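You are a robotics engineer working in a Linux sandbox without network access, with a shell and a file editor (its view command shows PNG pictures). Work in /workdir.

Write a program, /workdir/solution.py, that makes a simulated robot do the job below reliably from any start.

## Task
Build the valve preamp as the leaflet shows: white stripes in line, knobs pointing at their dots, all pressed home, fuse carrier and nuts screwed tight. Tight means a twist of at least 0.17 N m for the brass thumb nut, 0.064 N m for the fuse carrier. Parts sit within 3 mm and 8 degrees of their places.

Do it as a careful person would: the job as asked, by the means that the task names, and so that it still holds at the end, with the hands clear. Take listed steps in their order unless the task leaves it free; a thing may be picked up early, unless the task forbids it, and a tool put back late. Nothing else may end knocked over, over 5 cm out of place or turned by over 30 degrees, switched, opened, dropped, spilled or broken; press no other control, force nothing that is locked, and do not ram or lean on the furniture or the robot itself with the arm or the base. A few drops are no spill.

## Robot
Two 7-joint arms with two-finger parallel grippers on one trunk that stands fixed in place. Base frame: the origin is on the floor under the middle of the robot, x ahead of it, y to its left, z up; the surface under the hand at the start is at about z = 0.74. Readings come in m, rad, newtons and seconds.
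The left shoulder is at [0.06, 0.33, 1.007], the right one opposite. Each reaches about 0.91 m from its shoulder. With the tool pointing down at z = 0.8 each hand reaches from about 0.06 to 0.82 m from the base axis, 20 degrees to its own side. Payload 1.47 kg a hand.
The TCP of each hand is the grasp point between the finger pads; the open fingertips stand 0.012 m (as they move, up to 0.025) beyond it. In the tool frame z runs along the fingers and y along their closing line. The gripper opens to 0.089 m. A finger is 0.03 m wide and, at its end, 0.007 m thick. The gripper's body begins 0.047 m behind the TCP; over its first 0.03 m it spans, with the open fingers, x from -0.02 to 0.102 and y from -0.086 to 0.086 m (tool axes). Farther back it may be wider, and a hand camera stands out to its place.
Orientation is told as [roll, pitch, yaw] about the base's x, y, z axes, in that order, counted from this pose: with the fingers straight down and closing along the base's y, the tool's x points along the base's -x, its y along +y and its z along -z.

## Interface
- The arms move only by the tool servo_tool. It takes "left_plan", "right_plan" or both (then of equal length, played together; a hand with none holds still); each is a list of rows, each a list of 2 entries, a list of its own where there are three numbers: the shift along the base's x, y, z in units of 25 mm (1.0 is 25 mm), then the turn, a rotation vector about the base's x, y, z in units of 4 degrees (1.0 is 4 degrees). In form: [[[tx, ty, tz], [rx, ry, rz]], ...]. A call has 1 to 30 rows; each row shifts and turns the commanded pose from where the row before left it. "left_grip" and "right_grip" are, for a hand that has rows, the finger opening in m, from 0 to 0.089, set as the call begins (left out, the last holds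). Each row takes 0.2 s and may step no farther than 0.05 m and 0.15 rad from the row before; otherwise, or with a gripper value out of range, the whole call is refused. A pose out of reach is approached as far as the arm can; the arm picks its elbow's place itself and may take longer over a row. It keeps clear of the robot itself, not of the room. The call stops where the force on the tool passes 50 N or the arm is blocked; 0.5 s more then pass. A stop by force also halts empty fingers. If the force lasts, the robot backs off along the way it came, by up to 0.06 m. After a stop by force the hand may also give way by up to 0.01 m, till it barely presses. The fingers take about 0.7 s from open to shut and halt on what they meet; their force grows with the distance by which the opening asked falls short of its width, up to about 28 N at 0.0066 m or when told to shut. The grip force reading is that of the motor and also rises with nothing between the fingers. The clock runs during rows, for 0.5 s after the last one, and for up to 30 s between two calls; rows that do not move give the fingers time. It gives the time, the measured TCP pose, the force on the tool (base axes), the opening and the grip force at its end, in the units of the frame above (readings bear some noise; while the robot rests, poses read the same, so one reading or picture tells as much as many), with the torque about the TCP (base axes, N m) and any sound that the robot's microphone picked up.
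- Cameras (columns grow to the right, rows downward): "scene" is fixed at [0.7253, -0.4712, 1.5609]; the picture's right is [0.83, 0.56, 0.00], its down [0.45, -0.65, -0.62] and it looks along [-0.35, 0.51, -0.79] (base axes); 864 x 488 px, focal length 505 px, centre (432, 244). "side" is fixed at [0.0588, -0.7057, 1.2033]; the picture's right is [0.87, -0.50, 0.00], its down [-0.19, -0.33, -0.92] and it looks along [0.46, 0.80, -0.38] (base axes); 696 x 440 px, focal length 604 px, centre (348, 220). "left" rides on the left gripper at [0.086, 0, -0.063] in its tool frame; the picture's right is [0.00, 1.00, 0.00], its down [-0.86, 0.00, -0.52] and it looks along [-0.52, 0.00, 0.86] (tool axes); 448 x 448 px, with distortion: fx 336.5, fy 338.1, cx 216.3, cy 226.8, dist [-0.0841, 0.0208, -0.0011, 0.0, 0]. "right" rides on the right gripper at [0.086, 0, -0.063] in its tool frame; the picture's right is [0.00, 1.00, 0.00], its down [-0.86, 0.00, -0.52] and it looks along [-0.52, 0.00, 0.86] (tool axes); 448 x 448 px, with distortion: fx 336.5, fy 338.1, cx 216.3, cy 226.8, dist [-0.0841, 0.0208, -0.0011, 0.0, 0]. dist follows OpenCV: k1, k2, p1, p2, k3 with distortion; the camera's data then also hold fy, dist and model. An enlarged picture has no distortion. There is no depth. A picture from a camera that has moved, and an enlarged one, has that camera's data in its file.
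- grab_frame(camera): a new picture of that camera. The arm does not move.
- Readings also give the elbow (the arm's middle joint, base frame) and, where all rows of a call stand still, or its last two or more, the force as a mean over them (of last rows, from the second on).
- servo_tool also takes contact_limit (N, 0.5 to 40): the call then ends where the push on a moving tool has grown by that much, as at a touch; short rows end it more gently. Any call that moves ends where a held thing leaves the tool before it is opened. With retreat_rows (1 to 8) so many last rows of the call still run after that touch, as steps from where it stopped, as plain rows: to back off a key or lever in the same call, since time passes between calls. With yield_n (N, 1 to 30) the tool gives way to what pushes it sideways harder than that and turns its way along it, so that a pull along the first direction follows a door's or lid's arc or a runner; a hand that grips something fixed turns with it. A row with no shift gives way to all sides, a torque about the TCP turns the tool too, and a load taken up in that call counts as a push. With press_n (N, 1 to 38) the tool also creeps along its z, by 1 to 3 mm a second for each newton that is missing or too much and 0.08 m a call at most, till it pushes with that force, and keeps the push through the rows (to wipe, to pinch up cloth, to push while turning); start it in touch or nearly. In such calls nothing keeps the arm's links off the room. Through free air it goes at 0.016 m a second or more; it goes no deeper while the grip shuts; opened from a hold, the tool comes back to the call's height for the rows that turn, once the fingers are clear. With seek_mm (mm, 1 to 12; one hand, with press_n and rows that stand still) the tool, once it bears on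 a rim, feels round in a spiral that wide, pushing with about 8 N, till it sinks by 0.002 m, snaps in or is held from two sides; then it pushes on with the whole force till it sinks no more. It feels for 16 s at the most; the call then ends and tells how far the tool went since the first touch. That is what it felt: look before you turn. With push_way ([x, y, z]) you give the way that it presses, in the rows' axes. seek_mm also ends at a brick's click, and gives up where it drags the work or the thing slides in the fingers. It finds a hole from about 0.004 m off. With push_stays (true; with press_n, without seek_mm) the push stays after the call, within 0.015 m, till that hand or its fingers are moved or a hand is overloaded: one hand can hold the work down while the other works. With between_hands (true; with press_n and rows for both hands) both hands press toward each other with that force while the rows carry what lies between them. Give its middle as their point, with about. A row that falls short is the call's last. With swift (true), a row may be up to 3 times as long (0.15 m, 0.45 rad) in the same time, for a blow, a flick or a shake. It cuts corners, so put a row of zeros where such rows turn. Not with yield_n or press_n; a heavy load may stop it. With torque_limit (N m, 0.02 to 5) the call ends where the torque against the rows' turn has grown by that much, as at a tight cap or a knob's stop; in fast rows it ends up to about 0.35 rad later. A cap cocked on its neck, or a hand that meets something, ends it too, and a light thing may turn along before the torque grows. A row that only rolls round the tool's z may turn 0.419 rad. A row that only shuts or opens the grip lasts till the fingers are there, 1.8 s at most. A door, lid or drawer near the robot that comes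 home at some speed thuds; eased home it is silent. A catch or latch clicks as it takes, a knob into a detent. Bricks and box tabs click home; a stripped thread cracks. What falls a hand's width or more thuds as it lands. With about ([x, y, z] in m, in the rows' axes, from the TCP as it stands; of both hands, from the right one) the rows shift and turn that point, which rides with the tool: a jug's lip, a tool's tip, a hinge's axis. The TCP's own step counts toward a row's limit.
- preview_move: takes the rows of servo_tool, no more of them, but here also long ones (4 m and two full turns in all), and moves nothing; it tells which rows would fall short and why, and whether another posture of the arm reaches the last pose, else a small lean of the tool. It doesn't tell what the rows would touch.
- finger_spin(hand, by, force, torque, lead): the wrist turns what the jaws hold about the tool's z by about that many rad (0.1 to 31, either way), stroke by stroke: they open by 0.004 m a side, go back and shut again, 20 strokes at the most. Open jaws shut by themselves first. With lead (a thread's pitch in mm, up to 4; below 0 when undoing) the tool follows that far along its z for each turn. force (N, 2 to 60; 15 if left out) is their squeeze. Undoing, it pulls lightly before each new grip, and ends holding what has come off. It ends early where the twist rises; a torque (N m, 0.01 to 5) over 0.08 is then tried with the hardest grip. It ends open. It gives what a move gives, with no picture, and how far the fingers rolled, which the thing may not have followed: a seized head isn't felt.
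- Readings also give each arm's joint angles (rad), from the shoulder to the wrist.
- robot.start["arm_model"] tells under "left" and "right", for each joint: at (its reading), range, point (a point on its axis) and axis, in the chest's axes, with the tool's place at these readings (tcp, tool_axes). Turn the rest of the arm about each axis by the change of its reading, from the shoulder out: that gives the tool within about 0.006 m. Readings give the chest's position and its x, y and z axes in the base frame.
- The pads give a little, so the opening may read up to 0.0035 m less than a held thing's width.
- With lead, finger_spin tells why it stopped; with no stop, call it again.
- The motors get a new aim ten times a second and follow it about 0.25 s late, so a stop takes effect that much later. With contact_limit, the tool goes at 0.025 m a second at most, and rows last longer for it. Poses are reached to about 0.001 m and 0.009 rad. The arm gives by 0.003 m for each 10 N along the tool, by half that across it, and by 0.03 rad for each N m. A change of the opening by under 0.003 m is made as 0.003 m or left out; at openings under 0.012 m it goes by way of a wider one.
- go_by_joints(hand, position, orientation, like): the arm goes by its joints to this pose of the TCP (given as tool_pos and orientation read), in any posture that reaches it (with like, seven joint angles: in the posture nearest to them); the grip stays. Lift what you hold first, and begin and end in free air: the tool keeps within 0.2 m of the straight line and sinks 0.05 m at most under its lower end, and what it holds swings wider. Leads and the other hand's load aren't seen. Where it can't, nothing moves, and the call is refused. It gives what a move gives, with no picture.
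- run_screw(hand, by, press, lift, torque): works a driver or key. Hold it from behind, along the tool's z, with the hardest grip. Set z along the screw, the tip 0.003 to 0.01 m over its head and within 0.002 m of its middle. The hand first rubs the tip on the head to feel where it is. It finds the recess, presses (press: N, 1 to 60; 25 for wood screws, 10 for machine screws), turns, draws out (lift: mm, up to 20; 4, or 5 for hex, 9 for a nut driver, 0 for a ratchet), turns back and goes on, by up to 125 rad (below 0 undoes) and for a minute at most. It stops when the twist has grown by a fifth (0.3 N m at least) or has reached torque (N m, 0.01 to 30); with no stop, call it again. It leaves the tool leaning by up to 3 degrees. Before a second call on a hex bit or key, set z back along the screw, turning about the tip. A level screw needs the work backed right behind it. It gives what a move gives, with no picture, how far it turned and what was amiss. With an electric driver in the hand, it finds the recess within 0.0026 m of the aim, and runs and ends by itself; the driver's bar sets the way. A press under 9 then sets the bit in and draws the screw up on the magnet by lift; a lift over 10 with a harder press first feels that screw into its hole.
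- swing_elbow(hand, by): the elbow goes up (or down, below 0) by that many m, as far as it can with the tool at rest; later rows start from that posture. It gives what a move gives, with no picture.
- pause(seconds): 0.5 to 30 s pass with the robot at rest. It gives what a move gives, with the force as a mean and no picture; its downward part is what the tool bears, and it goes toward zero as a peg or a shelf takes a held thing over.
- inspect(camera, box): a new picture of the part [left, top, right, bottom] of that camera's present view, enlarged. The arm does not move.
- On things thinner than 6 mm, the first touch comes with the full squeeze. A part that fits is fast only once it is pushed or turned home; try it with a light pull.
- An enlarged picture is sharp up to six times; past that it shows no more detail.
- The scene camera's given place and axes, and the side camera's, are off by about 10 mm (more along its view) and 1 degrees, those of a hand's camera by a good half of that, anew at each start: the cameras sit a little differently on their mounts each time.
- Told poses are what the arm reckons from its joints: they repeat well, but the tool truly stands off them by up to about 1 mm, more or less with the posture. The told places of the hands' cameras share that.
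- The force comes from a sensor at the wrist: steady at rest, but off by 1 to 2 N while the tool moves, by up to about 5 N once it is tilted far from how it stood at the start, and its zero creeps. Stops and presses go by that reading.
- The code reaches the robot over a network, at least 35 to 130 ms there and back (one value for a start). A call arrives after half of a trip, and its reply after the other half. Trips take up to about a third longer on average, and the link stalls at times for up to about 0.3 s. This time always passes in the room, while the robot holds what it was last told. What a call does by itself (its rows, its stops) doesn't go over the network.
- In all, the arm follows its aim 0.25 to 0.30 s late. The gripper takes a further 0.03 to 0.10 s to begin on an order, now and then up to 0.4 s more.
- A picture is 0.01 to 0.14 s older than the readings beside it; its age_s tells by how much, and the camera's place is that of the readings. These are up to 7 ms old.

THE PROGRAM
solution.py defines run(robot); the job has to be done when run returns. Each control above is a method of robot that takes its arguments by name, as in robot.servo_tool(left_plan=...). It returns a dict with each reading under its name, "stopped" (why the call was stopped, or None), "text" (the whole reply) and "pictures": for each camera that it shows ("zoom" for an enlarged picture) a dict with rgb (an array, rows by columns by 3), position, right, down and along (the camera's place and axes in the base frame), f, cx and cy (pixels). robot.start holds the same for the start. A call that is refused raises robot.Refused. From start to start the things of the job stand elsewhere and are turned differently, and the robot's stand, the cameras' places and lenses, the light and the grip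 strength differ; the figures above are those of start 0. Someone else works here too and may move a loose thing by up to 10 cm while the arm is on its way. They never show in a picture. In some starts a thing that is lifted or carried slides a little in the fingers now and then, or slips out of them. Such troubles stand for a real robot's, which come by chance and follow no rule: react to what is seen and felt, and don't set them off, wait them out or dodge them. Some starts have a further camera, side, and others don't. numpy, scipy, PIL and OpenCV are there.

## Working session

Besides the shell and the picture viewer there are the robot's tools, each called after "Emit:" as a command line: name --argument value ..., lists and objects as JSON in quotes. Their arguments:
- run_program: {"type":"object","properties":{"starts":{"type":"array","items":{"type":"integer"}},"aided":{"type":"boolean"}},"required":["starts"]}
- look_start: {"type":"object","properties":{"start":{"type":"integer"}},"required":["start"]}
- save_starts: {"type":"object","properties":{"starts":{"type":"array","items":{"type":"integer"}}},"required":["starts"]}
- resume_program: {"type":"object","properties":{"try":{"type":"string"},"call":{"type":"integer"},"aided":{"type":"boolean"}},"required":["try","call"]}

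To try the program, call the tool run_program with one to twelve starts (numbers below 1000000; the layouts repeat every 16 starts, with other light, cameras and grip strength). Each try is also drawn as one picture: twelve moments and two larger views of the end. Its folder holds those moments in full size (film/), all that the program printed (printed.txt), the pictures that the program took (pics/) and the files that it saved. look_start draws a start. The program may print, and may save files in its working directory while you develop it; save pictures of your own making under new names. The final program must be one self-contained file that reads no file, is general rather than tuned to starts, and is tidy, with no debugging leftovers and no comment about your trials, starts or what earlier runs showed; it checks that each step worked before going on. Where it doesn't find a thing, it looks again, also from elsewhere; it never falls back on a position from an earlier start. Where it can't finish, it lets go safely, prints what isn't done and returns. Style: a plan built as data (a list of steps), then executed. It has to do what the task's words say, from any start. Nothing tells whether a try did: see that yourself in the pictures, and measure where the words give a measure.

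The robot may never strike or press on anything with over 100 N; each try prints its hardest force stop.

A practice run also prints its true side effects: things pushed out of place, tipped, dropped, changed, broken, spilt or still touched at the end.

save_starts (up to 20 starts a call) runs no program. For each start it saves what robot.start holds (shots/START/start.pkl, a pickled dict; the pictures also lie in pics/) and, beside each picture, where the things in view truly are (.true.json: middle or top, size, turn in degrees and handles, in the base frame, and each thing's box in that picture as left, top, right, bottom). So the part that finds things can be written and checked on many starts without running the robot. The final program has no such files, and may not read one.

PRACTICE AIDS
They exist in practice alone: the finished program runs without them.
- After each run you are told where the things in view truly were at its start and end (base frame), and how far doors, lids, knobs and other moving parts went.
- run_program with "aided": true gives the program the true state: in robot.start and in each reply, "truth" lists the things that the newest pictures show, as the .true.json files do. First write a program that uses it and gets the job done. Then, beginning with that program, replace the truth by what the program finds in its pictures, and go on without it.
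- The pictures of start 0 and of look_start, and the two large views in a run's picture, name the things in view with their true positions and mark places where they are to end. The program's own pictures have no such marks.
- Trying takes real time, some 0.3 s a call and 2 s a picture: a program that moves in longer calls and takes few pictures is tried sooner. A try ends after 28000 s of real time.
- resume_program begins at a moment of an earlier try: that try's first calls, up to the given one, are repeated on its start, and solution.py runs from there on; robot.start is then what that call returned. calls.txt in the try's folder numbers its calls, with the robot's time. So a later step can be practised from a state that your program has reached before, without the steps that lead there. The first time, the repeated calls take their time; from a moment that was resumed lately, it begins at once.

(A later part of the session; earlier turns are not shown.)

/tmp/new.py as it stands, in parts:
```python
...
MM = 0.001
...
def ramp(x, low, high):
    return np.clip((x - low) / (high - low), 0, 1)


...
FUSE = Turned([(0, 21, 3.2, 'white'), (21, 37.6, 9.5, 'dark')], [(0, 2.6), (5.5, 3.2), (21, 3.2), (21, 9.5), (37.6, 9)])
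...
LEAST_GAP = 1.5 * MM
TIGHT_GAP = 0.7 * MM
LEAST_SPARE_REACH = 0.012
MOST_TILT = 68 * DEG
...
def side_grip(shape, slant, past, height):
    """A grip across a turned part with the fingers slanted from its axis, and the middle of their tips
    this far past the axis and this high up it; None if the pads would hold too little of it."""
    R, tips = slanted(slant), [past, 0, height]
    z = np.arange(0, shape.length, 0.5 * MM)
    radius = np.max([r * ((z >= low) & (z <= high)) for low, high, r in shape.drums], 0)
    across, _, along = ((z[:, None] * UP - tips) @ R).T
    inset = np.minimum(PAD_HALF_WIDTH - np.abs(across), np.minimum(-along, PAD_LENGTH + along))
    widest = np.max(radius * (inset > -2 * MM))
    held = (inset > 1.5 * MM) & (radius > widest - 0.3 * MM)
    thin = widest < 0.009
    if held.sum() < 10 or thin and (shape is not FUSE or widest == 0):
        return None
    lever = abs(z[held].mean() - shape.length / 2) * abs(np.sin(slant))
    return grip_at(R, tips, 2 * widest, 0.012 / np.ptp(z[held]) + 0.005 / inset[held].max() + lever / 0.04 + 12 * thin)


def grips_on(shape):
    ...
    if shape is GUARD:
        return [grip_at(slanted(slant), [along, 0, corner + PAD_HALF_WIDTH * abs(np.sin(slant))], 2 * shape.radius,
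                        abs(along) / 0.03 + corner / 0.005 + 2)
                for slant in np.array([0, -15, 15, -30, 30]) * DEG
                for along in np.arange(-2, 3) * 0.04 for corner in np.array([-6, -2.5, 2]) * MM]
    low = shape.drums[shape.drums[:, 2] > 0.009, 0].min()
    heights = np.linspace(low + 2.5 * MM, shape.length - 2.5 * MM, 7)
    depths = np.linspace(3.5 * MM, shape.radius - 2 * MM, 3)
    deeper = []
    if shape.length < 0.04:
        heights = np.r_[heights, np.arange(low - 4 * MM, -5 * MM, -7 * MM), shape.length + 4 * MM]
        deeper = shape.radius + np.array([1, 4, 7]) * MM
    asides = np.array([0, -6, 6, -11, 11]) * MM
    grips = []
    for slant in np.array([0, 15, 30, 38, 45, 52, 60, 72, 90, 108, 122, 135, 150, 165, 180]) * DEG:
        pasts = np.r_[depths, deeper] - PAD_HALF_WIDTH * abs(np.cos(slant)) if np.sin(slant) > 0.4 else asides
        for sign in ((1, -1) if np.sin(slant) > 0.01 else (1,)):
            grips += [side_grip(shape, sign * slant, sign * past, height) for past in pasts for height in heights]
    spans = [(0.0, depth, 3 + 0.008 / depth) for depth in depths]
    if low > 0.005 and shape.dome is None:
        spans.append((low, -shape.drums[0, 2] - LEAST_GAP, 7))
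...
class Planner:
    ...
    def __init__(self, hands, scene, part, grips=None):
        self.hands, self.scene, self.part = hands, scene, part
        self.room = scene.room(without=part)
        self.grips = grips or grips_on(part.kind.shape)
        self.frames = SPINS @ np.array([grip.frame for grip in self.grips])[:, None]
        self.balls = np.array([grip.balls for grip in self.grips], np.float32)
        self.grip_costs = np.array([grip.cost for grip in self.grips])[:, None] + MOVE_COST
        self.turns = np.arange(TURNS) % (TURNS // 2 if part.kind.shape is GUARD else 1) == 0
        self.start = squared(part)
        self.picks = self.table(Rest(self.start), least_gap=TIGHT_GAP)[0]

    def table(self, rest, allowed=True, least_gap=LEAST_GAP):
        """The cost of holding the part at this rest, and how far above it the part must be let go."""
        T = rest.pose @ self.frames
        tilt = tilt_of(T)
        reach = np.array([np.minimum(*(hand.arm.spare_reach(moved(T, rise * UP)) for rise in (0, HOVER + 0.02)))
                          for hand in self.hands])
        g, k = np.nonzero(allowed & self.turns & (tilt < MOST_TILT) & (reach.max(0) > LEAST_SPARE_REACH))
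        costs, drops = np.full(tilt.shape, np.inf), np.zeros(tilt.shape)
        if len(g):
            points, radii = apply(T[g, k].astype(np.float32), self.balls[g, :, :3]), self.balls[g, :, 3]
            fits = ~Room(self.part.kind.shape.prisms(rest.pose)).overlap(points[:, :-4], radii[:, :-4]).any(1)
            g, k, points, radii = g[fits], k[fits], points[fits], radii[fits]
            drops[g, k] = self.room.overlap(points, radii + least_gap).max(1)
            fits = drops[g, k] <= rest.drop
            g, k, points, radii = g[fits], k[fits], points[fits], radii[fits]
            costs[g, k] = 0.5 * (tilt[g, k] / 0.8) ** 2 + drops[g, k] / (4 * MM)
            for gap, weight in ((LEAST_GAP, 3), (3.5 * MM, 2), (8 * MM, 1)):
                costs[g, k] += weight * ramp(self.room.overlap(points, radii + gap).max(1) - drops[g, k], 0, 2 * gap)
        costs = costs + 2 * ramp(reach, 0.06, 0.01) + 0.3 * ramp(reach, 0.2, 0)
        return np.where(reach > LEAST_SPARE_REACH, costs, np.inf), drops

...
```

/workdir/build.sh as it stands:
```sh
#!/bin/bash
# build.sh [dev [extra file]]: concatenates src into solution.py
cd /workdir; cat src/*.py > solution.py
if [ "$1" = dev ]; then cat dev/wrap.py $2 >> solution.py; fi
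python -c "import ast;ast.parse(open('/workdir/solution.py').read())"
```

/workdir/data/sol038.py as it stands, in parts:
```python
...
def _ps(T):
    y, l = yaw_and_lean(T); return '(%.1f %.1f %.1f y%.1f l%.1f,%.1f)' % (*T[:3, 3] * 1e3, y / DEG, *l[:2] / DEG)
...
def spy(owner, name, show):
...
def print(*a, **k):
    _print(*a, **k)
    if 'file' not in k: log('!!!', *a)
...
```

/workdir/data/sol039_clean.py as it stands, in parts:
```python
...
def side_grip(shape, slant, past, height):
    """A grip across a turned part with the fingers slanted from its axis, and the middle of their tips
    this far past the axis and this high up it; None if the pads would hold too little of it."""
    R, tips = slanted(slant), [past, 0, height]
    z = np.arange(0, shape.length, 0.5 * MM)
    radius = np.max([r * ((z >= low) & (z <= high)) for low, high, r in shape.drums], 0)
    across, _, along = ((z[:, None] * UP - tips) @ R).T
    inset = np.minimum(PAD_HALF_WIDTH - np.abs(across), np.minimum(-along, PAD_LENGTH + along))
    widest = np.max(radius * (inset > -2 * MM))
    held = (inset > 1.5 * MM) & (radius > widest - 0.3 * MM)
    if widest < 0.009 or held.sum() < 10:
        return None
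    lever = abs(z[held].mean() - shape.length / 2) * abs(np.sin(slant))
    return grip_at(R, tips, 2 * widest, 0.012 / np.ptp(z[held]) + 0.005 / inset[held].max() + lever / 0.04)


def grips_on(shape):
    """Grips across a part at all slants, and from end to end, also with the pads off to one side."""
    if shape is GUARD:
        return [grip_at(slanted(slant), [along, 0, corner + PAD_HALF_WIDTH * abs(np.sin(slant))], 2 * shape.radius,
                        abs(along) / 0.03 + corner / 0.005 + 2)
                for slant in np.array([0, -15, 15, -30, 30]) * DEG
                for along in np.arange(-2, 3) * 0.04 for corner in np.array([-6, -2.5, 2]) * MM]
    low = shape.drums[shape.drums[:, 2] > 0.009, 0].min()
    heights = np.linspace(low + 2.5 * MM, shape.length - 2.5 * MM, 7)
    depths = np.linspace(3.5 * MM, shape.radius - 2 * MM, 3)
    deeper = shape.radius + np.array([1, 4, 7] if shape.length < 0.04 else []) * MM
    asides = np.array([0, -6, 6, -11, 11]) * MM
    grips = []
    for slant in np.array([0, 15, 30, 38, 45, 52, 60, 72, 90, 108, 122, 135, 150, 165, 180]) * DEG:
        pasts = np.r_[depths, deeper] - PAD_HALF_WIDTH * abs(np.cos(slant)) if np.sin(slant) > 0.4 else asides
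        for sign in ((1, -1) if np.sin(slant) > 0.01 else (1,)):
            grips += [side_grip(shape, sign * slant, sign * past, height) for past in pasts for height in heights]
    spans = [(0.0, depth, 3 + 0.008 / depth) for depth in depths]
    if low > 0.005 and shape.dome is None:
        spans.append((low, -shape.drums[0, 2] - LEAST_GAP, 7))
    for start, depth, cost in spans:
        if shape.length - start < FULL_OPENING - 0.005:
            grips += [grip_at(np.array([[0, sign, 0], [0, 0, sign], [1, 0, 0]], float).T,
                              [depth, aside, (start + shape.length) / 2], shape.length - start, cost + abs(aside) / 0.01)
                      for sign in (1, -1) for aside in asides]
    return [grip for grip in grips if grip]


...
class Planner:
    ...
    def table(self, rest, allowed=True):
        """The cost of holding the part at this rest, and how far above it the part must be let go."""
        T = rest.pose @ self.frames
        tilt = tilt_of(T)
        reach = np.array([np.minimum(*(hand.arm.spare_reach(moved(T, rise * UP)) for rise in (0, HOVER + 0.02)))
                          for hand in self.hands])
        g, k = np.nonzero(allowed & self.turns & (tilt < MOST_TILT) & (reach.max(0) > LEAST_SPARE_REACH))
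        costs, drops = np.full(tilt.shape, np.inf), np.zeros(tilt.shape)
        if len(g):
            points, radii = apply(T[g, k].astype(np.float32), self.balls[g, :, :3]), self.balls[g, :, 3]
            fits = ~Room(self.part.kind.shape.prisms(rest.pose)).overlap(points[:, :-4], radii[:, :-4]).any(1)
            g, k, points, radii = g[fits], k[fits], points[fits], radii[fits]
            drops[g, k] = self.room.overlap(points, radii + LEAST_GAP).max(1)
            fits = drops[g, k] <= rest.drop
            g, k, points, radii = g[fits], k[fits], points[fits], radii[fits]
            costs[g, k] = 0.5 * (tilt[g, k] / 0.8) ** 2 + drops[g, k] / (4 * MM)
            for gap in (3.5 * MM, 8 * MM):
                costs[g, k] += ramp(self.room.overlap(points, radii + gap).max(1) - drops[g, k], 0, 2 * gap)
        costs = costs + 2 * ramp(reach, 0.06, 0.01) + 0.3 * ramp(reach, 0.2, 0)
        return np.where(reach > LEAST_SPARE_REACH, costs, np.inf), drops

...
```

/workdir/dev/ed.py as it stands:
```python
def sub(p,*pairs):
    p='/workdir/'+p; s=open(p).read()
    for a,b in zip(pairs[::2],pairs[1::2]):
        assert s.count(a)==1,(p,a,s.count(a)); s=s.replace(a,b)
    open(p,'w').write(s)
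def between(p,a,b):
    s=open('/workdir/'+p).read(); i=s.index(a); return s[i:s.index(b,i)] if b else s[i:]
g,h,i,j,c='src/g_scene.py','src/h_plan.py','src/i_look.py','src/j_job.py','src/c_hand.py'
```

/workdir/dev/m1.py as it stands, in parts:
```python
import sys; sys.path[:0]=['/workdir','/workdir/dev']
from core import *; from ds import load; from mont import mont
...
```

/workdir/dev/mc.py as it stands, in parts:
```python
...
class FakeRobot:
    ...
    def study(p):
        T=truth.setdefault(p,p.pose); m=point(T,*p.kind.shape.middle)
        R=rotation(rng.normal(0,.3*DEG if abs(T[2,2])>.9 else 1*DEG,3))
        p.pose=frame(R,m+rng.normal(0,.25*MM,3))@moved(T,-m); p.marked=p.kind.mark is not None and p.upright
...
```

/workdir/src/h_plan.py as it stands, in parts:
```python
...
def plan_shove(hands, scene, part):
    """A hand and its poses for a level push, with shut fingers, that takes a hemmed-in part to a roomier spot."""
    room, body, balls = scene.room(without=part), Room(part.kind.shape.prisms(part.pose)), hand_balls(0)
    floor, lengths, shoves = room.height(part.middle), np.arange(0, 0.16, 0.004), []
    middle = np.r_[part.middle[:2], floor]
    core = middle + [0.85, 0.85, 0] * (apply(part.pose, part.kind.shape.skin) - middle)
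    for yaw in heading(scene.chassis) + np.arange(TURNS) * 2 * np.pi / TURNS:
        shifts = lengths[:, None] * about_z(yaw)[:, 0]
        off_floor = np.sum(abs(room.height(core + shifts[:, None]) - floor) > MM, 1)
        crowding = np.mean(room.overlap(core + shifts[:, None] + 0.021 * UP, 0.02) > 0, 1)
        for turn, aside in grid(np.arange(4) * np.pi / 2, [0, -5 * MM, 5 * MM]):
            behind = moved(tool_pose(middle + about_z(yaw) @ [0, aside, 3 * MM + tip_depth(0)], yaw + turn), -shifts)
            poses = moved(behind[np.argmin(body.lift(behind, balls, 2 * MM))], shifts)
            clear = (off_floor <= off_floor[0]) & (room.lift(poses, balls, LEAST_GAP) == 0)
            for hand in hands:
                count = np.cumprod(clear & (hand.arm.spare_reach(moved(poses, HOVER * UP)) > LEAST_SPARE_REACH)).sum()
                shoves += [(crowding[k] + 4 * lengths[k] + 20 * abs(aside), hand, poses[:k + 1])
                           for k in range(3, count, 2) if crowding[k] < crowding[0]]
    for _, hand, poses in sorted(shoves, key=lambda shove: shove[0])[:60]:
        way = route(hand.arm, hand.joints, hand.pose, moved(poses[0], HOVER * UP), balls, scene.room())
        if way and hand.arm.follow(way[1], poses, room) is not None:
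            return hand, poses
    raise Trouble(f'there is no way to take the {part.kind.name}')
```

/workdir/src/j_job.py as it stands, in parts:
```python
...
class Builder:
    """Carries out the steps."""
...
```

View /workdir/v/a.png

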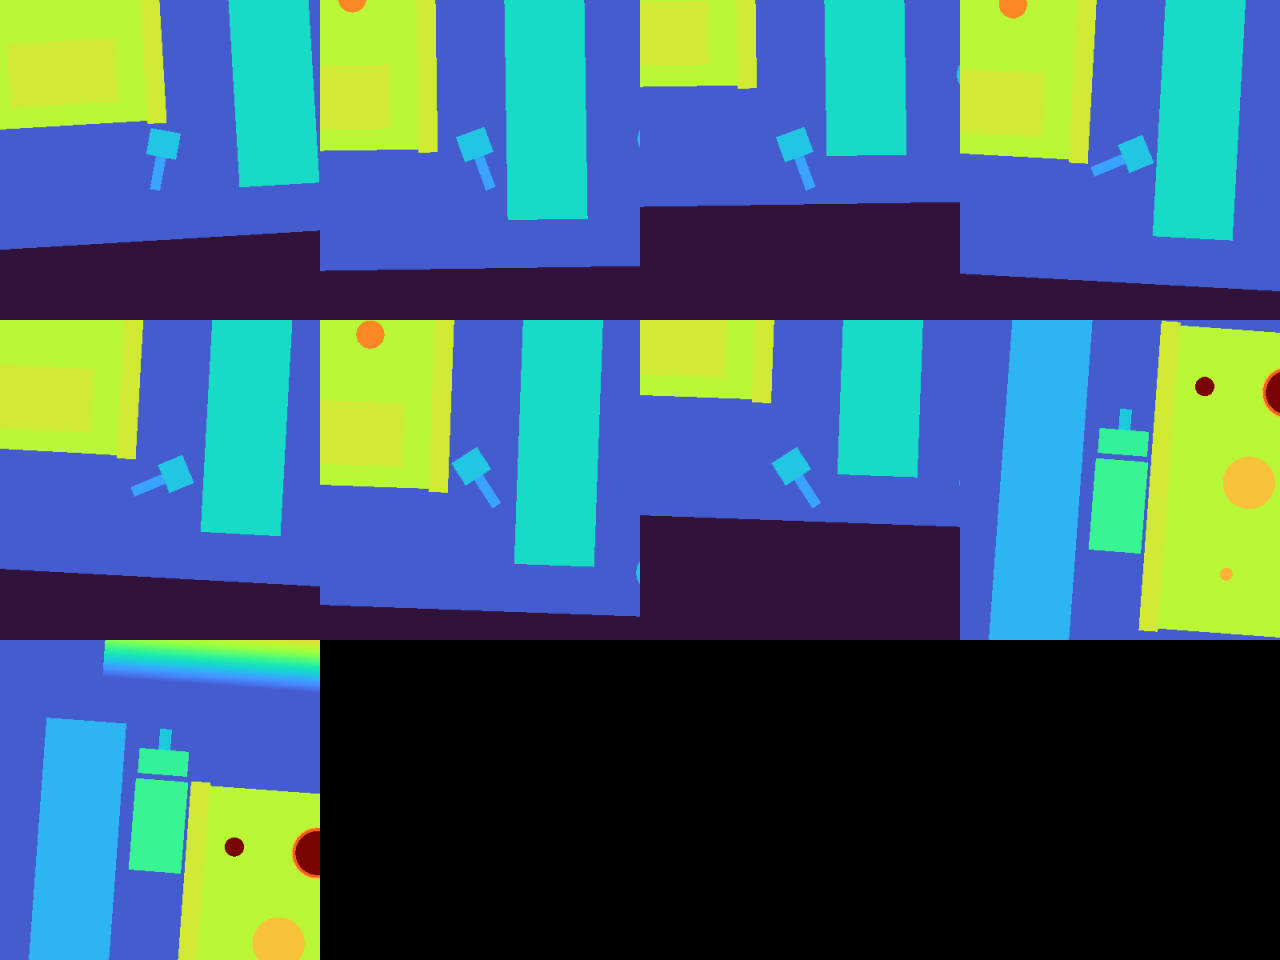

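```bash
cd /workdir; export OMP_NUM_THREADS=1 OPENBLAS_NUM_THREADS=1; pkill -f mc.py; cat > /tmp/e3.py <<'EOF'
import sys; sys.path.insert(0,'/workdir/dev')
from ed import *
sub(h,'TIGHT_GAP = 0.7 * MM\n','',
'''    thin = widest < 0.009
    if held.sum() < 10 or thin and (shape is not FUSE or widest == 0):
''','''    if widest < 0.009 or held.sum() < 10:
''',' + 12 * thin','',
'''    deeper = []
    if shape.length < 0.04:
        heights = np.r_[heights, np.arange(low - 4 * MM, -5 * MM, -7 * MM), shape.length + 4 * MM]
        deeper = shape.radius + np.array([1, 4, 7]) * MM
''','''    deeper = shape.radius + np.array([1, 4, 7] if shape.length < 0.04 else []) * MM
''',', least_gap=TIGHT_GAP','',', least_gap=LEAST_GAP','','radii + least_gap','radii + LEAST_GAP',
'''            for gap, weight in ((LEAST_GAP, 3), (3.5 * MM, 2), (8 * MM, 1)):
                costs[g, k] += weight * ramp(''','''            for gap in (3.5 * MM, 8 * MM):
                costs[g, k] += ramp(''','crowding[k] + 4 * lengths[k]','crowding[k] + 2 * lengths[k]')
EOF
python /tmp/e3.py; cat src/*.py > /tmp/new.py; diff data/sol039_clean.py /tmp/new.py; cd dev; python mcv.py
```

```text
1426a1427,1451
> def plan_shove(hands, scene, part):
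>     """A hand and its poses for a level push, with shut fingers, that takes a hemmed-in part to a roomier spot."""
>     room, body, balls = scene.room(without=part), Room(part.kind.shape.prisms(part.pose)), hand_balls(0)
>     floor, lengths, shoves = room.height(part.middle), np.arange(0, 0.16, 0.004), []
>     middle = np.r_[part.middle[:2], floor]
>     core = middle + [0.85, 0.85, 0] * (apply(part.pose, part.kind.shape.skin) - middle)
>     for yaw in heading(scene.chassis) + np.arange(TURNS) * 2 * np.pi / TURNS:
>         shifts = lengths[:, None] * about_z(yaw)[:, 0]
>         off_floor = np.sum(abs(room.height(core + shifts[:, None]) - floor) > MM, 1)
>         crowding = np.mean(room.overlap(core + shifts[:, None] + 0.021 * UP, 0.02) > 0, 1)
>         for turn, aside in grid(np.arange(4) * np.pi / 2, [0, -5 * MM, 5 * MM]):
>             behind = moved(tool_pose(middle + about_z(yaw) @ [0, aside, 3 * MM + tip_depth(0)], yaw + turn), -shifts)
>             poses = moved(behind[np.argmin(body.lift(behind, balls, 2 * MM))], shifts)
>             clear = (off_floor <= off_floor[0]) & (room.lift(poses, balls, LEAST_GAP) == 0)
>             for hand in hands:
>                 count = np.cumprod(clear & (hand.arm.spare_reach(moved(poses, HOVER * UP)) > LEAST_SPARE_REACH)).sum()
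>                 shoves += [(crowding[k] + 2 * lengths[k] + 20 * abs(aside), hand, poses[:k + 1])
>                            for k in range(3, count, 2) if crowding[k] < crowding[0]]
>     for _, hand, poses in sorted(shoves, key=lambda shove: shove[0])[:60]:
>         way = route(hand.arm, hand.joints, hand.pose, moved(poses[0], HOVER * UP), balls, scene.room())
>         if way and hand.arm.follow(way[1], poses, room) is not None:
>             return hand, poses
>     raise Trouble(f'there is no way to take the {part.kind.name}')
> 
> 
1717c1742
< TWIST_MARGIN = 0.025
---
> TWIST_MARGIN = 0.035
1805a1831,1833
>         if move is None:
>             self.shove(parts[0])
>             return
1817c1845
<         """A move for one of these parts, or else one that gives it room, by moving it or a neighbour."""
---
>         """A move for one of these parts, or else one that gives it room, by moving it or a neighbour; or None."""
1824,1834c1852,1874
<         if not any(hand.failed_at for hand in self.hands):
<             for part in parts:
<                 for other in sorted(scene.loose, key=lambda other: distance(other.middle, part.middle)):
<                     if distance(other.middle, part.middle) < 0.11 and other.kind.shape is not GUARD:
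<                         self.observer.study(other)
<                         move = Planner(self.hands, scene, other).move_aside(part)
<                         if move:
<                             return move
<         for hand in self.hands:
<             hand.failed_at.clear()
<         raise Trouble(f'there is no way to take the {parts[0].kind.name}')
---
>         if any(hand.failed_at for hand in self.hands):
>             for hand in self.hands:
>                 hand.failed_at.clear()
>             raise Trouble(f'every way to take the {parts[0].kind.name} has been tried')
>         for part in parts:
>             for other in sorted(scene.loose, key=lambda other: distance(other.middle, part.middle)):
>                 if distance(other.middle, part.middle) < 0.11 and other.kind.shape is not GUARD:
>                     self.observer.study(other)
>                     move = Planner(self.hands, scene, other).move_aside(part)
>                     if move:
>                         return move
>         return None
> 
>     def shove(self, part):
>         """Gently pushes a part that can't be gripped where it lies to where there is more room."""
>         hand, poses = plan_shove(self.hands, self.scene, part)
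>         hand.grip(0)
>         hand.travel(moved(poses[0], HOVER * UP), self.scene.room())
>         if not hand.feel(poses[0], 4):
>             hand.feel(poses[-1], 5)
>             hand.play(straight(hand.pose, moved(hand.pose, poses[0, :3, 3] - poses[1, :3, 3])))
>         hand.rise(HOVER)
>         self.up_to_date = False
1998c2038
<                 return False
---
>                 return np.median(twists[-5:]) > step.twist
mcfail_0_14_8.pkl fuse carrier F1 picks 0 ['fuse :l t18>18 w19 c3.9 lie', 'fuse :l t0>0 w19 c1.9 lie', 'fuse :r t46>45 w19 c2.7 hole', 'fuse :r t0>0 w19 c1.6'] 9s
mcfail_0_201_8.pkl fuse carrier F1 picks 0 ['SHOVE right [  0. -40.   0.] 0.6s', 'fuse :r t1>0 w37 c4.5 lie', 'fuse :r t61>30 w19 c3.0 hole', 'fuse :r t0>0 w19 c1.6'] 8s
mcfail_0_231_8.pkl fuse carrier F1 picks 0 ['SHOVE left [  0. -56.   0.] 0.5s', 'fuse :r t30>60 w19 c2.4 hole', 'fuse :r t0>0 w19 c1.6'] 5s
mcfail_0_34_8.pkl fuse carrier F1 picks 0 ['SHOVE left [  0. -56.   0.] 0.5s', 'fuse :r t0>0 w19 c1.9 lie', 'fuse :r t60>30 w19 c3.0 hole', 'fuse :r t0>0 w19 c1.6'] 9s
mcfail_1_126_2.pkl valve V3 picks 0 ['SHOVE left [-0. 88.  0.] 0.5s', 'X'] 3s
```

```bash
cd /workdir; export OMP_NUM_THREADS=1 OPENBLAS_NUM_THREADS=1; cat > exp/shove.py <<'EOF'

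spy(None, 'plan_shove', lambda r, hands, sc, p: '%s %s from %s to %s' % (p.kind.name, r[0].side, _ps(r[1][0]), _ps(r[1][-1])))
_plan_move = Builder.plan_move
FORCED = set()
def plan_move(self, parts, goal):
    p = parts[0]
    if p.kind.name not in FORCED and p.kind.name in ('fuse carrier', 'small valve', 'transformer', 'red knob') and (not p.upright or 'knob' in p.kind.name):
        FORCED.add(p.kind.name)
        self.observer.study(p)
        try:
            _, poses = plan_shove(self.hands, self.scene, p)
            print('forced shove', p.kind.name, p.middle * 1e3, 'by', (poses[-1] - poses[1])[:3, 3] * 1e3)
            return None
        except Trouble: print('no shove for', p.kind.name)
    return _plan_move(self, parts, goal)
Builder.plan_move = plan_move
EOF
./build.sh dev exp/shove.py; cd dev; rm ../data/mcfail_0_*; (python mc.py 205 230 0 > /tmp/mcA.txt 2>&1 &) ; (python mc.py 236 260 0 > /tmp/mcB.txt 2>&1 &)
```

```text
(no output)
```

Emit:
run_program --starts '[1,3,8,12,13,14]' --aided true

```text
start 1: the program ran to its end; ended at 2915 s after 1108 calls; force stops 0; side effects: none; picture: runs/040_start1/film.png
truly, at the start (base frame, m): preamp chassis middle [0.516, 0.112, 0.834], turned -93.0 degrees; black valve guard middle [0.499, -0.248, 0.766], turned -3.0 degrees; small valve middle [0.491, 0.385, 0.769], turned 79.0 degrees; small valve middle [0.626, 0.327, 0.791], turned -93.0 degrees; large valve middle [0.556, 0.33, 0.799], turned -93.0 degrees; red input transformer middle [0.353, 0.15, 0.769], turned 51.0 degrees; blue capacitor middle [0.466, -0.106, 0.793], turned -93.0 degrees; screening can middle [0.709, 0.375, 0.771], turned 156.0 degrees; brass thumb nut middle [0.437, 0.439, 0.76], turned -26.0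 degrees; blue capacitor middle [0.536, -0.109, 0.793], turned -93.0 degrees; screening can middle [0.402, 0.492, 0.77], turned -102.0 degrees; brass thumb nut middle [0.539, 0.472, 0.76], turned -22.0 degrees; fuse carrier middle [0.394, -0.029, 0.762], turned 24.0 degrees; red pointer knob middle [0.479, -0.18, 0.761], turned -54.0 degrees; blue pointer knob middle [0.569, -0.195, 0.761], turned 88.0 degrees; yellow pointer knob middle [0.343, -0.122, 0.761], turned 0.0 degrees
truly, at the end (base frame, m): preamp chassis middle [0.516, 0.112, 0.834], turned -93.0 degrees; black valve guard middle [0.574, 0.109, 0.902], turned -93.0 degrees; small valve middle [0.574, 0.109, 0.839], turned -92.0 degrees; small valve middle [0.577, 0.179, 0.839], turned -93.0 degrees; large valve middle [0.571, 0.039, 0.848], turned -95.0 degrees; red input transformer middle [0.52, 0.202, 0.833], turned -93.0 degrees; blue capacitor middle [0.514, 0.072, 0.831], turned -123.0 degrees; screening can middle [0.577, 0.179, 0.844], turned 131.0 degrees; brass thumb nut middle [0.568, -0.013, 0.914], turned -74.0 degrees; blue capacitor middle [0.517, 0.137, 0.831], turned -168.0 degrees; screening can middle [0.574, 0.109, 0.844], turned -48.0 degrees; brass thumb nut middle [0.58, 0.231, 0.914], turned 56.0 degrees; fuse carrier middle [0.511, 0.012, 0.824], turned 131.0 degrees; red pointer knob middle [0.463, 0.215, 0.815], turned -92.0 degrees; blue pointer knob middle [0.46, 0.16, 0.815], turned -92.0 degrees; yellow pointer knob middle [0.458, 0.105, 0.815], turned -91.0 degrees
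forced shove small valve [488.7 384.9 768.2] by [93.8 20.6  0. ]
no shove for transformer
forced shove fuse carrier [394.  -28.7 761.8] by [-0.4 -8.   0. ]
no shove for red knob
The preamp is built.

start 3: the program ran to its end; ended at 3134 s after 1228 calls; force stops 0; side effects: none; picture: runs/040_start3/film.png
truly, at the start (base frame, m): preamp chassis middle [0.643, 0.047, 0.834], turned -87.0 degrees; black valve guard middle [0.659, -0.312, 0.766], turned 3.0 degrees; small valve middle [0.571, 0.223, 0.767], turned 103.0 degrees; small valve middle [0.733, 0.272, 0.791], turned -87.0 degrees; large valve middle [0.663, 0.268, 0.799], turned -87.0 degrees; red input transformer middle [0.505, 0.196, 0.769], turned 54.0 degrees; blue capacitor middle [0.613, -0.174, 0.793], turned -87.0 degrees; screening can middle [0.623, 0.403, 0.771], turned -35.0 degrees; brass thumb nut middle [0.47, 0.295, 0.76], turned -65.0 degrees; blue capacitor middle [0.683, -0.171, 0.793], turned -87.0 degrees; screening can middle [0.529, 0.356, 0.771], turned -149.0 degrees; brass thumb nut middle [0.611, 0.338, 0.76], turned -4.0 degrees; fuse carrier middle [0.537, -0.14, 0.761], turned 70.0 degrees; red pointer knob middle [0.588, -0.223, 0.761], turned 176.0 degrees; blue pointer knob middle [0.73, -0.191, 0.761], turned 45.0 degrees; yellow pointer knob middle [0.513, -0.223, 0.761], turned -45.0 degrees
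truly, at the end (base frame, m): preamp chassis middle [0.643, 0.047, 0.834], turned -88.0 degrees; black valve guard middle [0.702, 0.051, 0.902], turned 93.0 degrees; small valve middle [0.701, 0.05, 0.839], turned -87.0 degrees; small valve middle [0.698, 0.12, 0.839], turned -88.0 degrees; large valve middle [0.704, -0.02, 0.848], turned -88.0 degrees; red input transformer middle [0.64, 0.137, 0.832], turned -88.0 degrees; blue capacitor middle [0.645, 0.007, 0.831], turned -87.0 degrees; screening can middle [0.701, 0.05, 0.844], turned 177.0 degrees; brass thumb nut middle [0.707, -0.072, 0.914], turned 102.0 degrees; blue capacitor middle [0.642, 0.072, 0.831], turned -72.0 degrees; screening can middle [0.698, 0.12, 0.844], turned -107.0 degrees; brass thumb nut middle [0.696, 0.172, 0.914], turned -32.0 degrees; fuse carrier middle [0.648, -0.053, 0.824], turned -132.0 degrees; red pointer knob middle [0.581, 0.145, 0.815], turned -88.0 degrees; blue pointer knob middle [0.584, 0.09, 0.815], turned -88.0 degrees; yellow pointer knob middle [0.586, 0.035, 0.815], turned -87.0 degrees
no shove for small valve
forced shove transformer [505.3 195.4 769. ] by [-6.7 -4.3  0. ]
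no shove for fuse carrier
forced shove red knob [ 588.2 -223.7  761.9] by [31.2 -6.9  0. ]
right thumb nut: the nut does not come tight
The preamp is built.

start 8: the program ran to its end; ended at 3715 s after 1488 calls; force stops 0; side effects: none; picture: runs/040_start8/film.png
truly, at the start (base frame, m): preamp chassis middle [0.518, -0.039, 0.834], turned -93.0 degrees; black valve guard middle [0.497, -0.398, 0.766], turned -3.0 degrees; small valve middle [0.492, 0.137, 0.767], turned -85.0 degrees; small valve middle [0.626, 0.218, 0.767], turned -83.0 degrees; large valve middle [0.561, 0.179, 0.799], turned -93.0 degrees; red input transformer middle [0.478, 0.254, 0.769], turned -92.0 degrees; blue capacitor middle [0.465, -0.256, 0.793], turned -93.0 degrees; screening can middle [0.703, 0.215, 0.771], turned -179.0 degrees; brass thumb nut middle [0.381, 0.291, 0.76], turned 39.0 degrees; blue capacitor middle [0.535, -0.26, 0.793], turned -93.0 degrees; screening can middle [0.469, 0.339, 0.77], turned -151.0 degrees; brass thumb nut middle [0.541, 0.235, 0.76], turned 107.0 degrees; fuse carrier middle [0.371, -0.215, 0.761], turned -81.0 degrees; red pointer knob middle [0.479, -0.321, 0.761], turned -86.0 degrees; blue pointer knob middle [0.549, -0.32, 0.761], turned 76.0 degrees; yellow pointer knob middle [0.414, -0.32, 0.761], turned -47.0 degrees
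truly, at the end (base frame, m): preamp chassis middle [0.518, -0.039, 0.834], turned -93.0 degrees; black valve guard middle [0.577, -0.043, 0.902], turned 87.0 degrees; small valve middle [0.576, -0.042, 0.84], turned -92.0 degrees; small valve middle [0.58, 0.027, 0.839], turned -94.0 degrees; large valve middle [0.571, -0.112, 0.848], turned -94.0 degrees; red input transformer middle [0.524, 0.051, 0.832], turned -97.0 degrees; blue capacitor middle [0.515, -0.079, 0.831], turned 147.0 degrees; screening can middle [0.58, 0.027, 0.844], turned -168.0 degrees; brass thumb nut middle [0.569, -0.164, 0.914], turned -29.0 degrees; blue capacitor middle [0.519, -0.014, 0.831], turned 27.0 degrees; screening can middle [0.576, -0.042, 0.844], turned 1.0 degrees; brass thumb nut middle [0.583, 0.079, 0.914], turned 118.0 degrees; fuse carrier middle [0.512, -0.139, 0.824], turned 26.0 degrees; red pointer knob middle [0.466, 0.064, 0.815], turned -93.0 degrees; blue pointer knob middle [0.463, 0.009, 0.815], turned -94.0 degrees; yellow pointer knob middle [0.459, -0.046, 0.815], turned -94.0 degrees
forced shove small valve [493.3 137.1 766.7] by [-95.8   5.7   0. ]
no shove for transformer
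transformer T1: the left hand has no way there
forced shove fuse carrier [ 371.2 -214.7  761.4] by [14.3  7.2  0. ]
fuse carrier F1: the fuse carrier has moved
no shove for red knob
knob GAIN: the red knob has shifted in the fingers
right thumb nut: the left hand has no way there
The preamp is built.

start 12: the program ran to its end; ended at 3006 s after 1159 calls; force stops 0; side effects: none; picture: runs/040_start12/film.png
truly, at the start (base frame, m): preamp chassis middle [0.445, -0.024, 0.834], turned -90.0 degrees; black valve guard middle [0.448, -0.384, 0.766], turned 0.0 degrees; small valve middle [0.404, 0.195, 0.791], turned -90.0 degrees; small valve middle [0.554, 0.253, 0.767], turned -22.0 degrees; large valve middle [0.474, 0.196, 0.799], turned -90.0 degrees; red input transformer middle [0.368, 0.263, 0.769], turned 39.0 degrees; blue capacitor middle [0.407, -0.245, 0.793], turned -90.0 degrees; screening can middle [0.507, 0.347, 0.771], turned -124.0 degrees; brass thumb nut middle [0.371, 0.321, 0.76], turned -151.0 degrees; blue capacitor middle [0.477, -0.244, 0.793], turned -90.0 degrees; screening can middle [0.642, 0.268, 0.771], turned -37.0 degrees; brass thumb nut middle [0.448, 0.277, 0.76], turned -111.0 degrees; fuse carrier middle [0.326, -0.15, 0.761], turned -74.0 degrees; red pointer knob middle [0.427, -0.299, 0.761], turned 78.0 degrees; blue pointer knob middle [0.477, -0.328, 0.761], turned -50.0 degrees; yellow pointer knob middle [0.349, -0.3, 0.761], turned -169.0 degrees
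truly, at the end (base frame, m): preamp chassis middle [0.445, -0.024, 0.834], turned -90.0 degrees; black valve guard middle [0.503, -0.025, 0.902], turned 90.0 degrees; small valve middle [0.502, 0.046, 0.839], turned -90.0 degrees; small valve middle [0.504, -0.024, 0.839], turned -89.0 degrees; large valve middle [0.504, -0.094, 0.847], turned -88.0 degrees; red input transformer middle [0.444, 0.066, 0.832], turned -90.0 degrees; blue capacitor middle [0.445, -0.064, 0.831], turned -30.0 degrees; screening can middle [0.503, -0.024, 0.844], turned -120.0 degrees; brass thumb nut middle [0.504, -0.146, 0.914], turned -35.0 degrees; blue capacitor middle [0.445, 0.001, 0.831], turned 60.0 degrees; screening can middle [0.503, 0.046, 0.844], turned 166.0 degrees; brass thumb nut middle [0.502, 0.098, 0.914], turned 63.0 degrees; fuse carrier middle [0.446, -0.124, 0.824], turned 47.0 degrees; red pointer knob middle [0.387, 0.075, 0.815], turned -89.0 degrees; blue pointer knob middle [0.387, 0.02, 0.815], turned -88.0 degrees; yellow pointer knob middle [0.387, -0.035, 0.815], turned -90.0 degrees
forced shove small valve [553.4 253.9 766.8] by [-20.9  11.9   0. ]
forced shove transformer [366.9 263.1 769.2] by [6.9 4.  0. ]
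forced shove fuse carrier [ 324.9 -149.9  761.6] by [-10.6  38.6   0. ]
forced shove red knob [ 425.9 -298.6  762. ] by [ 7.7 -2.   0. ]
The preamp is built.

start 13: the program ran to its end; ended at 2843 s after 1029 calls; force stops 0; side effects: none; picture: runs/040_start13/film.png
truly, at the start (base frame, m): preamp chassis middle [0.522, 0.069, 0.834], turned -91.0 degrees; black valve guard middle [0.514, -0.291, 0.766], turned -1.0 degrees; small valve middle [0.487, 0.29, 0.791], turned -91.0 degrees; small valve middle [0.627, 0.287, 0.791], turned -91.0 degrees; large valve middle [0.557, 0.288, 0.799], turned -91.0 degrees; red input transformer middle [0.372, 0.109, 0.769], turned -171.0 degrees; blue capacitor middle [0.477, -0.15, 0.793], turned -91.0 degrees; screening can middle [0.692, 0.362, 0.771], turned 132.0 degrees; brass thumb nut middle [0.383, 0.385, 0.76], turned -127.0 degrees; blue capacitor middle [0.547, -0.152, 0.793], turned -91.0 degrees; screening can middle [0.601, 0.337, 0.771], turned -93.0 degrees; brass thumb nut middle [0.523, 0.336, 0.76], turned -42.0 degrees; fuse carrier middle [0.433, -0.193, 0.761], turned -118.0 degrees; red pointer knob middle [0.476, -0.22, 0.761], turned -79.0 degrees; blue pointer knob middle [0.587, -0.231, 0.761], turned -154.0 degrees; yellow pointer knob middle [0.364, -0.232, 0.761], turned -171.0 degrees
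truly, at the end (base frame, m): preamp chassis middle [0.522, 0.069, 0.834], turned -91.0 degrees; black valve guard middle [0.58, 0.067, 0.902], turned -91.0 degrees; small valve middle [0.58, 0.068, 0.84], turned -91.0 degrees; small valve middle [0.582, 0.138, 0.84], turned -92.0 degrees; large valve middle [0.579, -0.002, 0.847], turned -93.0 degrees; red input transformer middle [0.524, 0.159, 0.832], turned -91.0 degrees; blue capacitor middle [0.521, 0.029, 0.831], turned 179.0 degrees; screening can middle [0.58, 0.068, 0.844], turned 119.0 degrees; brass thumb nut middle [0.577, -0.054, 0.914], turned 10.0 degrees; blue capacitor middle [0.523, 0.094, 0.831], turned -1.0 degrees; screening can middle [0.582, 0.138, 0.844], turned 133.0 degrees; brass thumb nut middle [0.583, 0.19, 0.914], turned 21.0 degrees; fuse carrier middle [0.52, -0.031, 0.824], turned 149.0 degrees; red pointer knob middle [0.466, 0.17, 0.815], turned -91.0 degrees; blue pointer knob middle [0.465, 0.115, 0.815], turned -91.0 degrees; yellow pointer knob middle [0.464, 0.06, 0.815], turned -91.0 degrees
valve V3: its mark is 6 degrees off; fitting it anew
no shove for transformer
no shove for fuse carrier
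no shove for red knob
knob GAIN: the red knob has moved
The preamp is built.

start 14: the program ran to its end; ended at 3360 s after 1264 calls; force stops 0; side effects: none; picture: runs/040_start14/film.png
truly, at the start (base frame, m): preamp chassis middle [0.593, 0.065, 0.834], turned -85.0 degrees; black valve guard middle [0.621, -0.294, 0.766], turned 5.0 degrees; small valve middle [0.481, 0.225, 0.767], turned -89.0 degrees; small valve middle [0.679, 0.245, 0.767], turned -74.0 degrees; large valve middle [0.605, 0.287, 0.799], turned -85.0 degrees; red input transformer middle [0.455, 0.415, 0.769], turned 170.0 degrees; blue capacitor middle [0.57, -0.157, 0.793], turned -85.0 degrees; screening can middle [0.756, 0.391, 0.771], turned -84.0 degrees; brass thumb nut middle [0.433, 0.351, 0.76], turned -117.0 degrees; blue capacitor middle [0.64, -0.152, 0.793], turned -85.0 degrees; screening can middle [0.702, 0.446, 0.771], turned -74.0 degrees; brass thumb nut middle [0.542, 0.337, 0.76], turned -68.0 degrees; fuse carrier middle [0.441, -0.153, 0.762], turned -128.0 degrees; red pointer knob middle [0.58, -0.21, 0.761], turned 143.0 degrees; blue pointer knob middle [0.685, -0.224, 0.761], turned -65.0 degrees; yellow pointer knob middle [0.447, -0.223, 0.761], turned 119.0 degrees
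truly, at the end (base frame, m): preamp chassis middle [0.59, 0.067, 0.834], turned -86.0 degrees; black valve guard middle [0.648, 0.071, 0.902], turned 93.0 degrees; small valve middle [0.648, 0.07, 0.839], turned -86.0 degrees; small valve middle [0.644, 0.14, 0.839], turned -86.0 degrees; large valve middle [0.652, 0.0, 0.848], turned -87.0 degrees; red input transformer middle [0.585, 0.157, 0.832], turned -86.0 degrees; blue capacitor middle [0.593, 0.027, 0.831], turned 48.0 degrees; screening can middle [0.644, 0.14, 0.844], turned -148.0 degrees; brass thumb nut middle [0.655, -0.051, 0.914], turned -37.0 degrees; blue capacitor middle [0.589, 0.092, 0.831], turned -87.0 degrees; screening can middle [0.648, 0.07, 0.844], turned 80.0 degrees; brass thumb nut middle [0.641, 0.192, 0.914], turned -42.0 degrees; fuse carrier middle [0.596, -0.033, 0.824], turned 78.0 degrees; red pointer knob middle [0.526, 0.163, 0.815], turned -87.0 degrees; blue pointer knob middle [0.529, 0.108, 0.815], turned -86.0 degrees; yellow pointer knob middle [0.533, 0.053, 0.815], turned -87.0 degrees
no shove for small valve
can over V1: the left hand has no way there
no shove for transformer
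forced shove fuse carrier [ 440.4 -152.9  761.7] by [-2.5 31.9  0. ]
forced shove red knob [ 579.9 -209.8  761.9] by [ 7.9 -1.5  0. ]
knob LEVEL: its mark is -8 degrees off; fitting it anew
The preamp is built.
```

```bash
cd /workdir; grep -n '!!!' runs/040_start{3,8,14}/log.txt | cut -c1-170; cat /tmp/mcA.txt /tmp/mcB.txt | cut -c1-220
```

```text
runs/040_start3/log.txt:91:[133 330s] !!! no shove for small valve
runs/040_start3/log.txt:418:[456 1163s] !!! forced shove transformer [505.3 195.4 769. ] by [-6.7 -4.3  0. ]
runs/040_start3/log.txt:554:[630 1544s] !!! no shove for fuse carrier
runs/040_start3/log.txt:703:[778 1910s] !!! forced shove red knob [ 588.2 -223.7  761.9] by [31.2 -6.9  0. ]
runs/040_start3/log.txt:1037:[1140 2973s] !!! right thumb nut: the nut does not come tight
runs/040_start3/log.txt:1089:[1228 3134s] !!! The preamp is built.
runs/040_start8/log.txt:55:[101 240s] !!! forced shove small valve [493.3 137.1 766.7] by [-95.8   5.7   0. ]
runs/040_start8/log.txt:538:[618 1518s] !!! no shove for transformer
runs/040_start8/log.txt:557:[637 1566s] !!! transformer T1: the left hand has no way there
runs/040_start8/log.txt:648:[764 1819s] !!! forced shove fuse carrier [ 371.2 -214.7  761.4] by [14.3  7.2  0. ]
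runs/040_start8/log.txt:721:[875 2061s] !!! fuse carrier F1: the fuse carrier has moved
runs/040_start8/log.txt:890:[1082 2546s] !!! no shove for red knob
runs/040_start8/log.txt:913:[1106 2601s] !!! knob GAIN: the red knob has shifted in the fingers
runs/040_start8/log.txt:1142:[1368 3335s] !!! right thumb nut: the left hand has no way there
runs/040_start8/log.txt:1228:[1488 3715s] !!! The preamp is built.
runs/040_start14/log.txt:58:[105 254s] !!! no shove for small valve
runs/040_start14/log.txt:357:[404 1002s] !!! can over V1: the left hand has no way there
runs/040_start14/log.txt:547:[629 1542s] !!! no shove for transformer
runs/040_start14/log.txt:622:[704 1735s] !!! forced shove fuse carrier [ 440.4 -152.9  761.7] by [-2.5 31.9  0. ]
runs/040_start14/log.txt:808:[926 2260s] !!! forced shove red knob [ 579.9 -209.8  761.9] by [ 7.9 -1.5  0. ]
runs/040_start14/log.txt:945:[1100 2650s] !!! knob LEVEL: its mark is -8 degrees off; fitting it anew
runs/040_start14/log.txt:1114:[1264 3360s] !!! The preamp is built.
seed 205 bench 0.63 -0.07 flip moves 21 
   fuse carrier F1: fuse :r t47>45 w19 c3.3 hole | fuse :r t0>0 w19 c1.6 | strokes t0 n9 3s
seed 206 bench 0.62 -0.03  moves 20
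seed 207 bench 0.49 -0.00  moves 20
seed 208 bench 0.64 0.05  moves 24
seed 209 bench 0.49 0.02  moves 21
seed 210 bench 0.59 0.05  moves 21
seed 211 bench 0.53 -0.03  moves 22
seed 212 bench 0.55 -0.05  moves 21
seed 213 bench 0.57 0.05  moves 23
seed 214 bench 0.45 -0.02  moves 23
seed 215 bench 0.63 -0.12  moves 20 
   left thumb nut: nut:l t15>15 w25 c2.0 | strokes t15 n20 1s
seed 216 bench 0.63 0.06  moves 22
seed 217 bench 0.61 0.06  moves 23 
   knob LEVEL: yello:r t45>45 w25 c2.5 lie | yello:r t1>0 w25 c1.4 lie | yello:r t61>30 w25 c2.8 | yello:r t0>0 w25 c1.6 21s
seed 218 bench 0.64 0.03  moves 24 
   right thumb nut: nut:l t30>30 w25 c2.8 | strokes t15 n20 1s
seed 219 bench 0.58 -0.05  moves 22
seed 220 bench 0.62 -0.08  moves 22
seed 221 bench 0.53 -0.06  moves 23
seed 222 bench 0.51 0.05  moves 20
seed 223 bench 0.62 -0.02  moves 22
seed 224 bench 0.55 -0.06  moves 22
seed 225 bench 0.56 -0.02  moves 23 
   valve V1: small:l t1>0 w73 c3.9 lie | small:l t15>0 w27 c1.4 lie | small:l t44>45 w27 c1.2 hole | small:l t0>0 w27 c0.7 6s
seed 226 bench 0.57 0.05  moves 23 
   knob GAIN: red k:r t0>0 w25 c1.4 lie | red k:r t4>0 w25 c1.4 lie | red k:r t53>38 w25 c2.8 | red k:l t0>0 w25 c1.6 27s
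seed 227 bench 0.54 -0.00  moves 21
seed 228 bench 0.57 -0.01  moves 21
seed 229 bench 0.62 0.11  moves 21 
   right thumb nut: nut:l t15>15 w25 c2.4 | strokes t15 n22 1s
seed 236 bench 0.61 -0.05  moves 21
seed 237 bench 0.53 -0.11  moves 21
seed 238 bench 0.52 0.09  moves 19
seed 239 bench 0.43 -0.07  moves 21
seed 240 bench 0.57 -0.13  moves 22
seed 241 bench 0.48 -0.04  moves 21
seed 242 bench 0.45 0.10 flip moves 21 
   fuse carrier F1: fuse :r t0>0 w19 c2.1 inv | fuse :r t30>60 w19 c2.8 lie | fuse :r t52>38 w19 c2.7 hole | fuse :l t0>0 w19 c1.6 | strokes t0 n9 16s
seed 243 bench 0.53 0.10  moves 21
seed 244 bench 0.45 -0.01  moves 23
seed 245 bench 0.52 -0.01 flip moves 23
seed 246 bench 0.48 -0.05  moves 23
seed 247 bench 0.59 0.06  moves 23
seed 248 bench 0.57 0.06  moves 20
seed 249 bench 0.63 0.13 flip moves 22 
   fuse carrier F1: fuse :l t1>0 w19 c1.9 lie | fuse :l t58>30 w19 c3.0 hole | fuse :l t0>0 w19 c1.6 | strokes t0 n9 9s
seed 250 bench 0.47 0.04 flip moves 23 
   fuse carrier F1: fuse :r t53>38 w19 c2.7 hole | fuse :l t0>0 w19 c1.3 | strokes t0 n9 4s
seed 251 bench 0.55 0.10  moves 21
seed 252 bench 0.55 0.01  moves 24
seed 253 bench 0.48 0.04  moves 26
seed 254 bench 0.53 0.01  moves 20
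seed 255 bench 0.60 -0.01  moves 22
seed 256 bench 0.58 0.13  moves 21
seed 257 bench 0.59 0.09  moves 20
seed 258 bench 0.51 0.10 flip moves 23 
   fuse carrier F1: fuse :r t15>0 w37 c5.6 lie | fuse :r t61>30 w19 c3.0 hole | fuse :l t0>0 w19 c1.6 | strokes t0 n9 12s
seed 259 bench 0.56 0.01  moves 21
```

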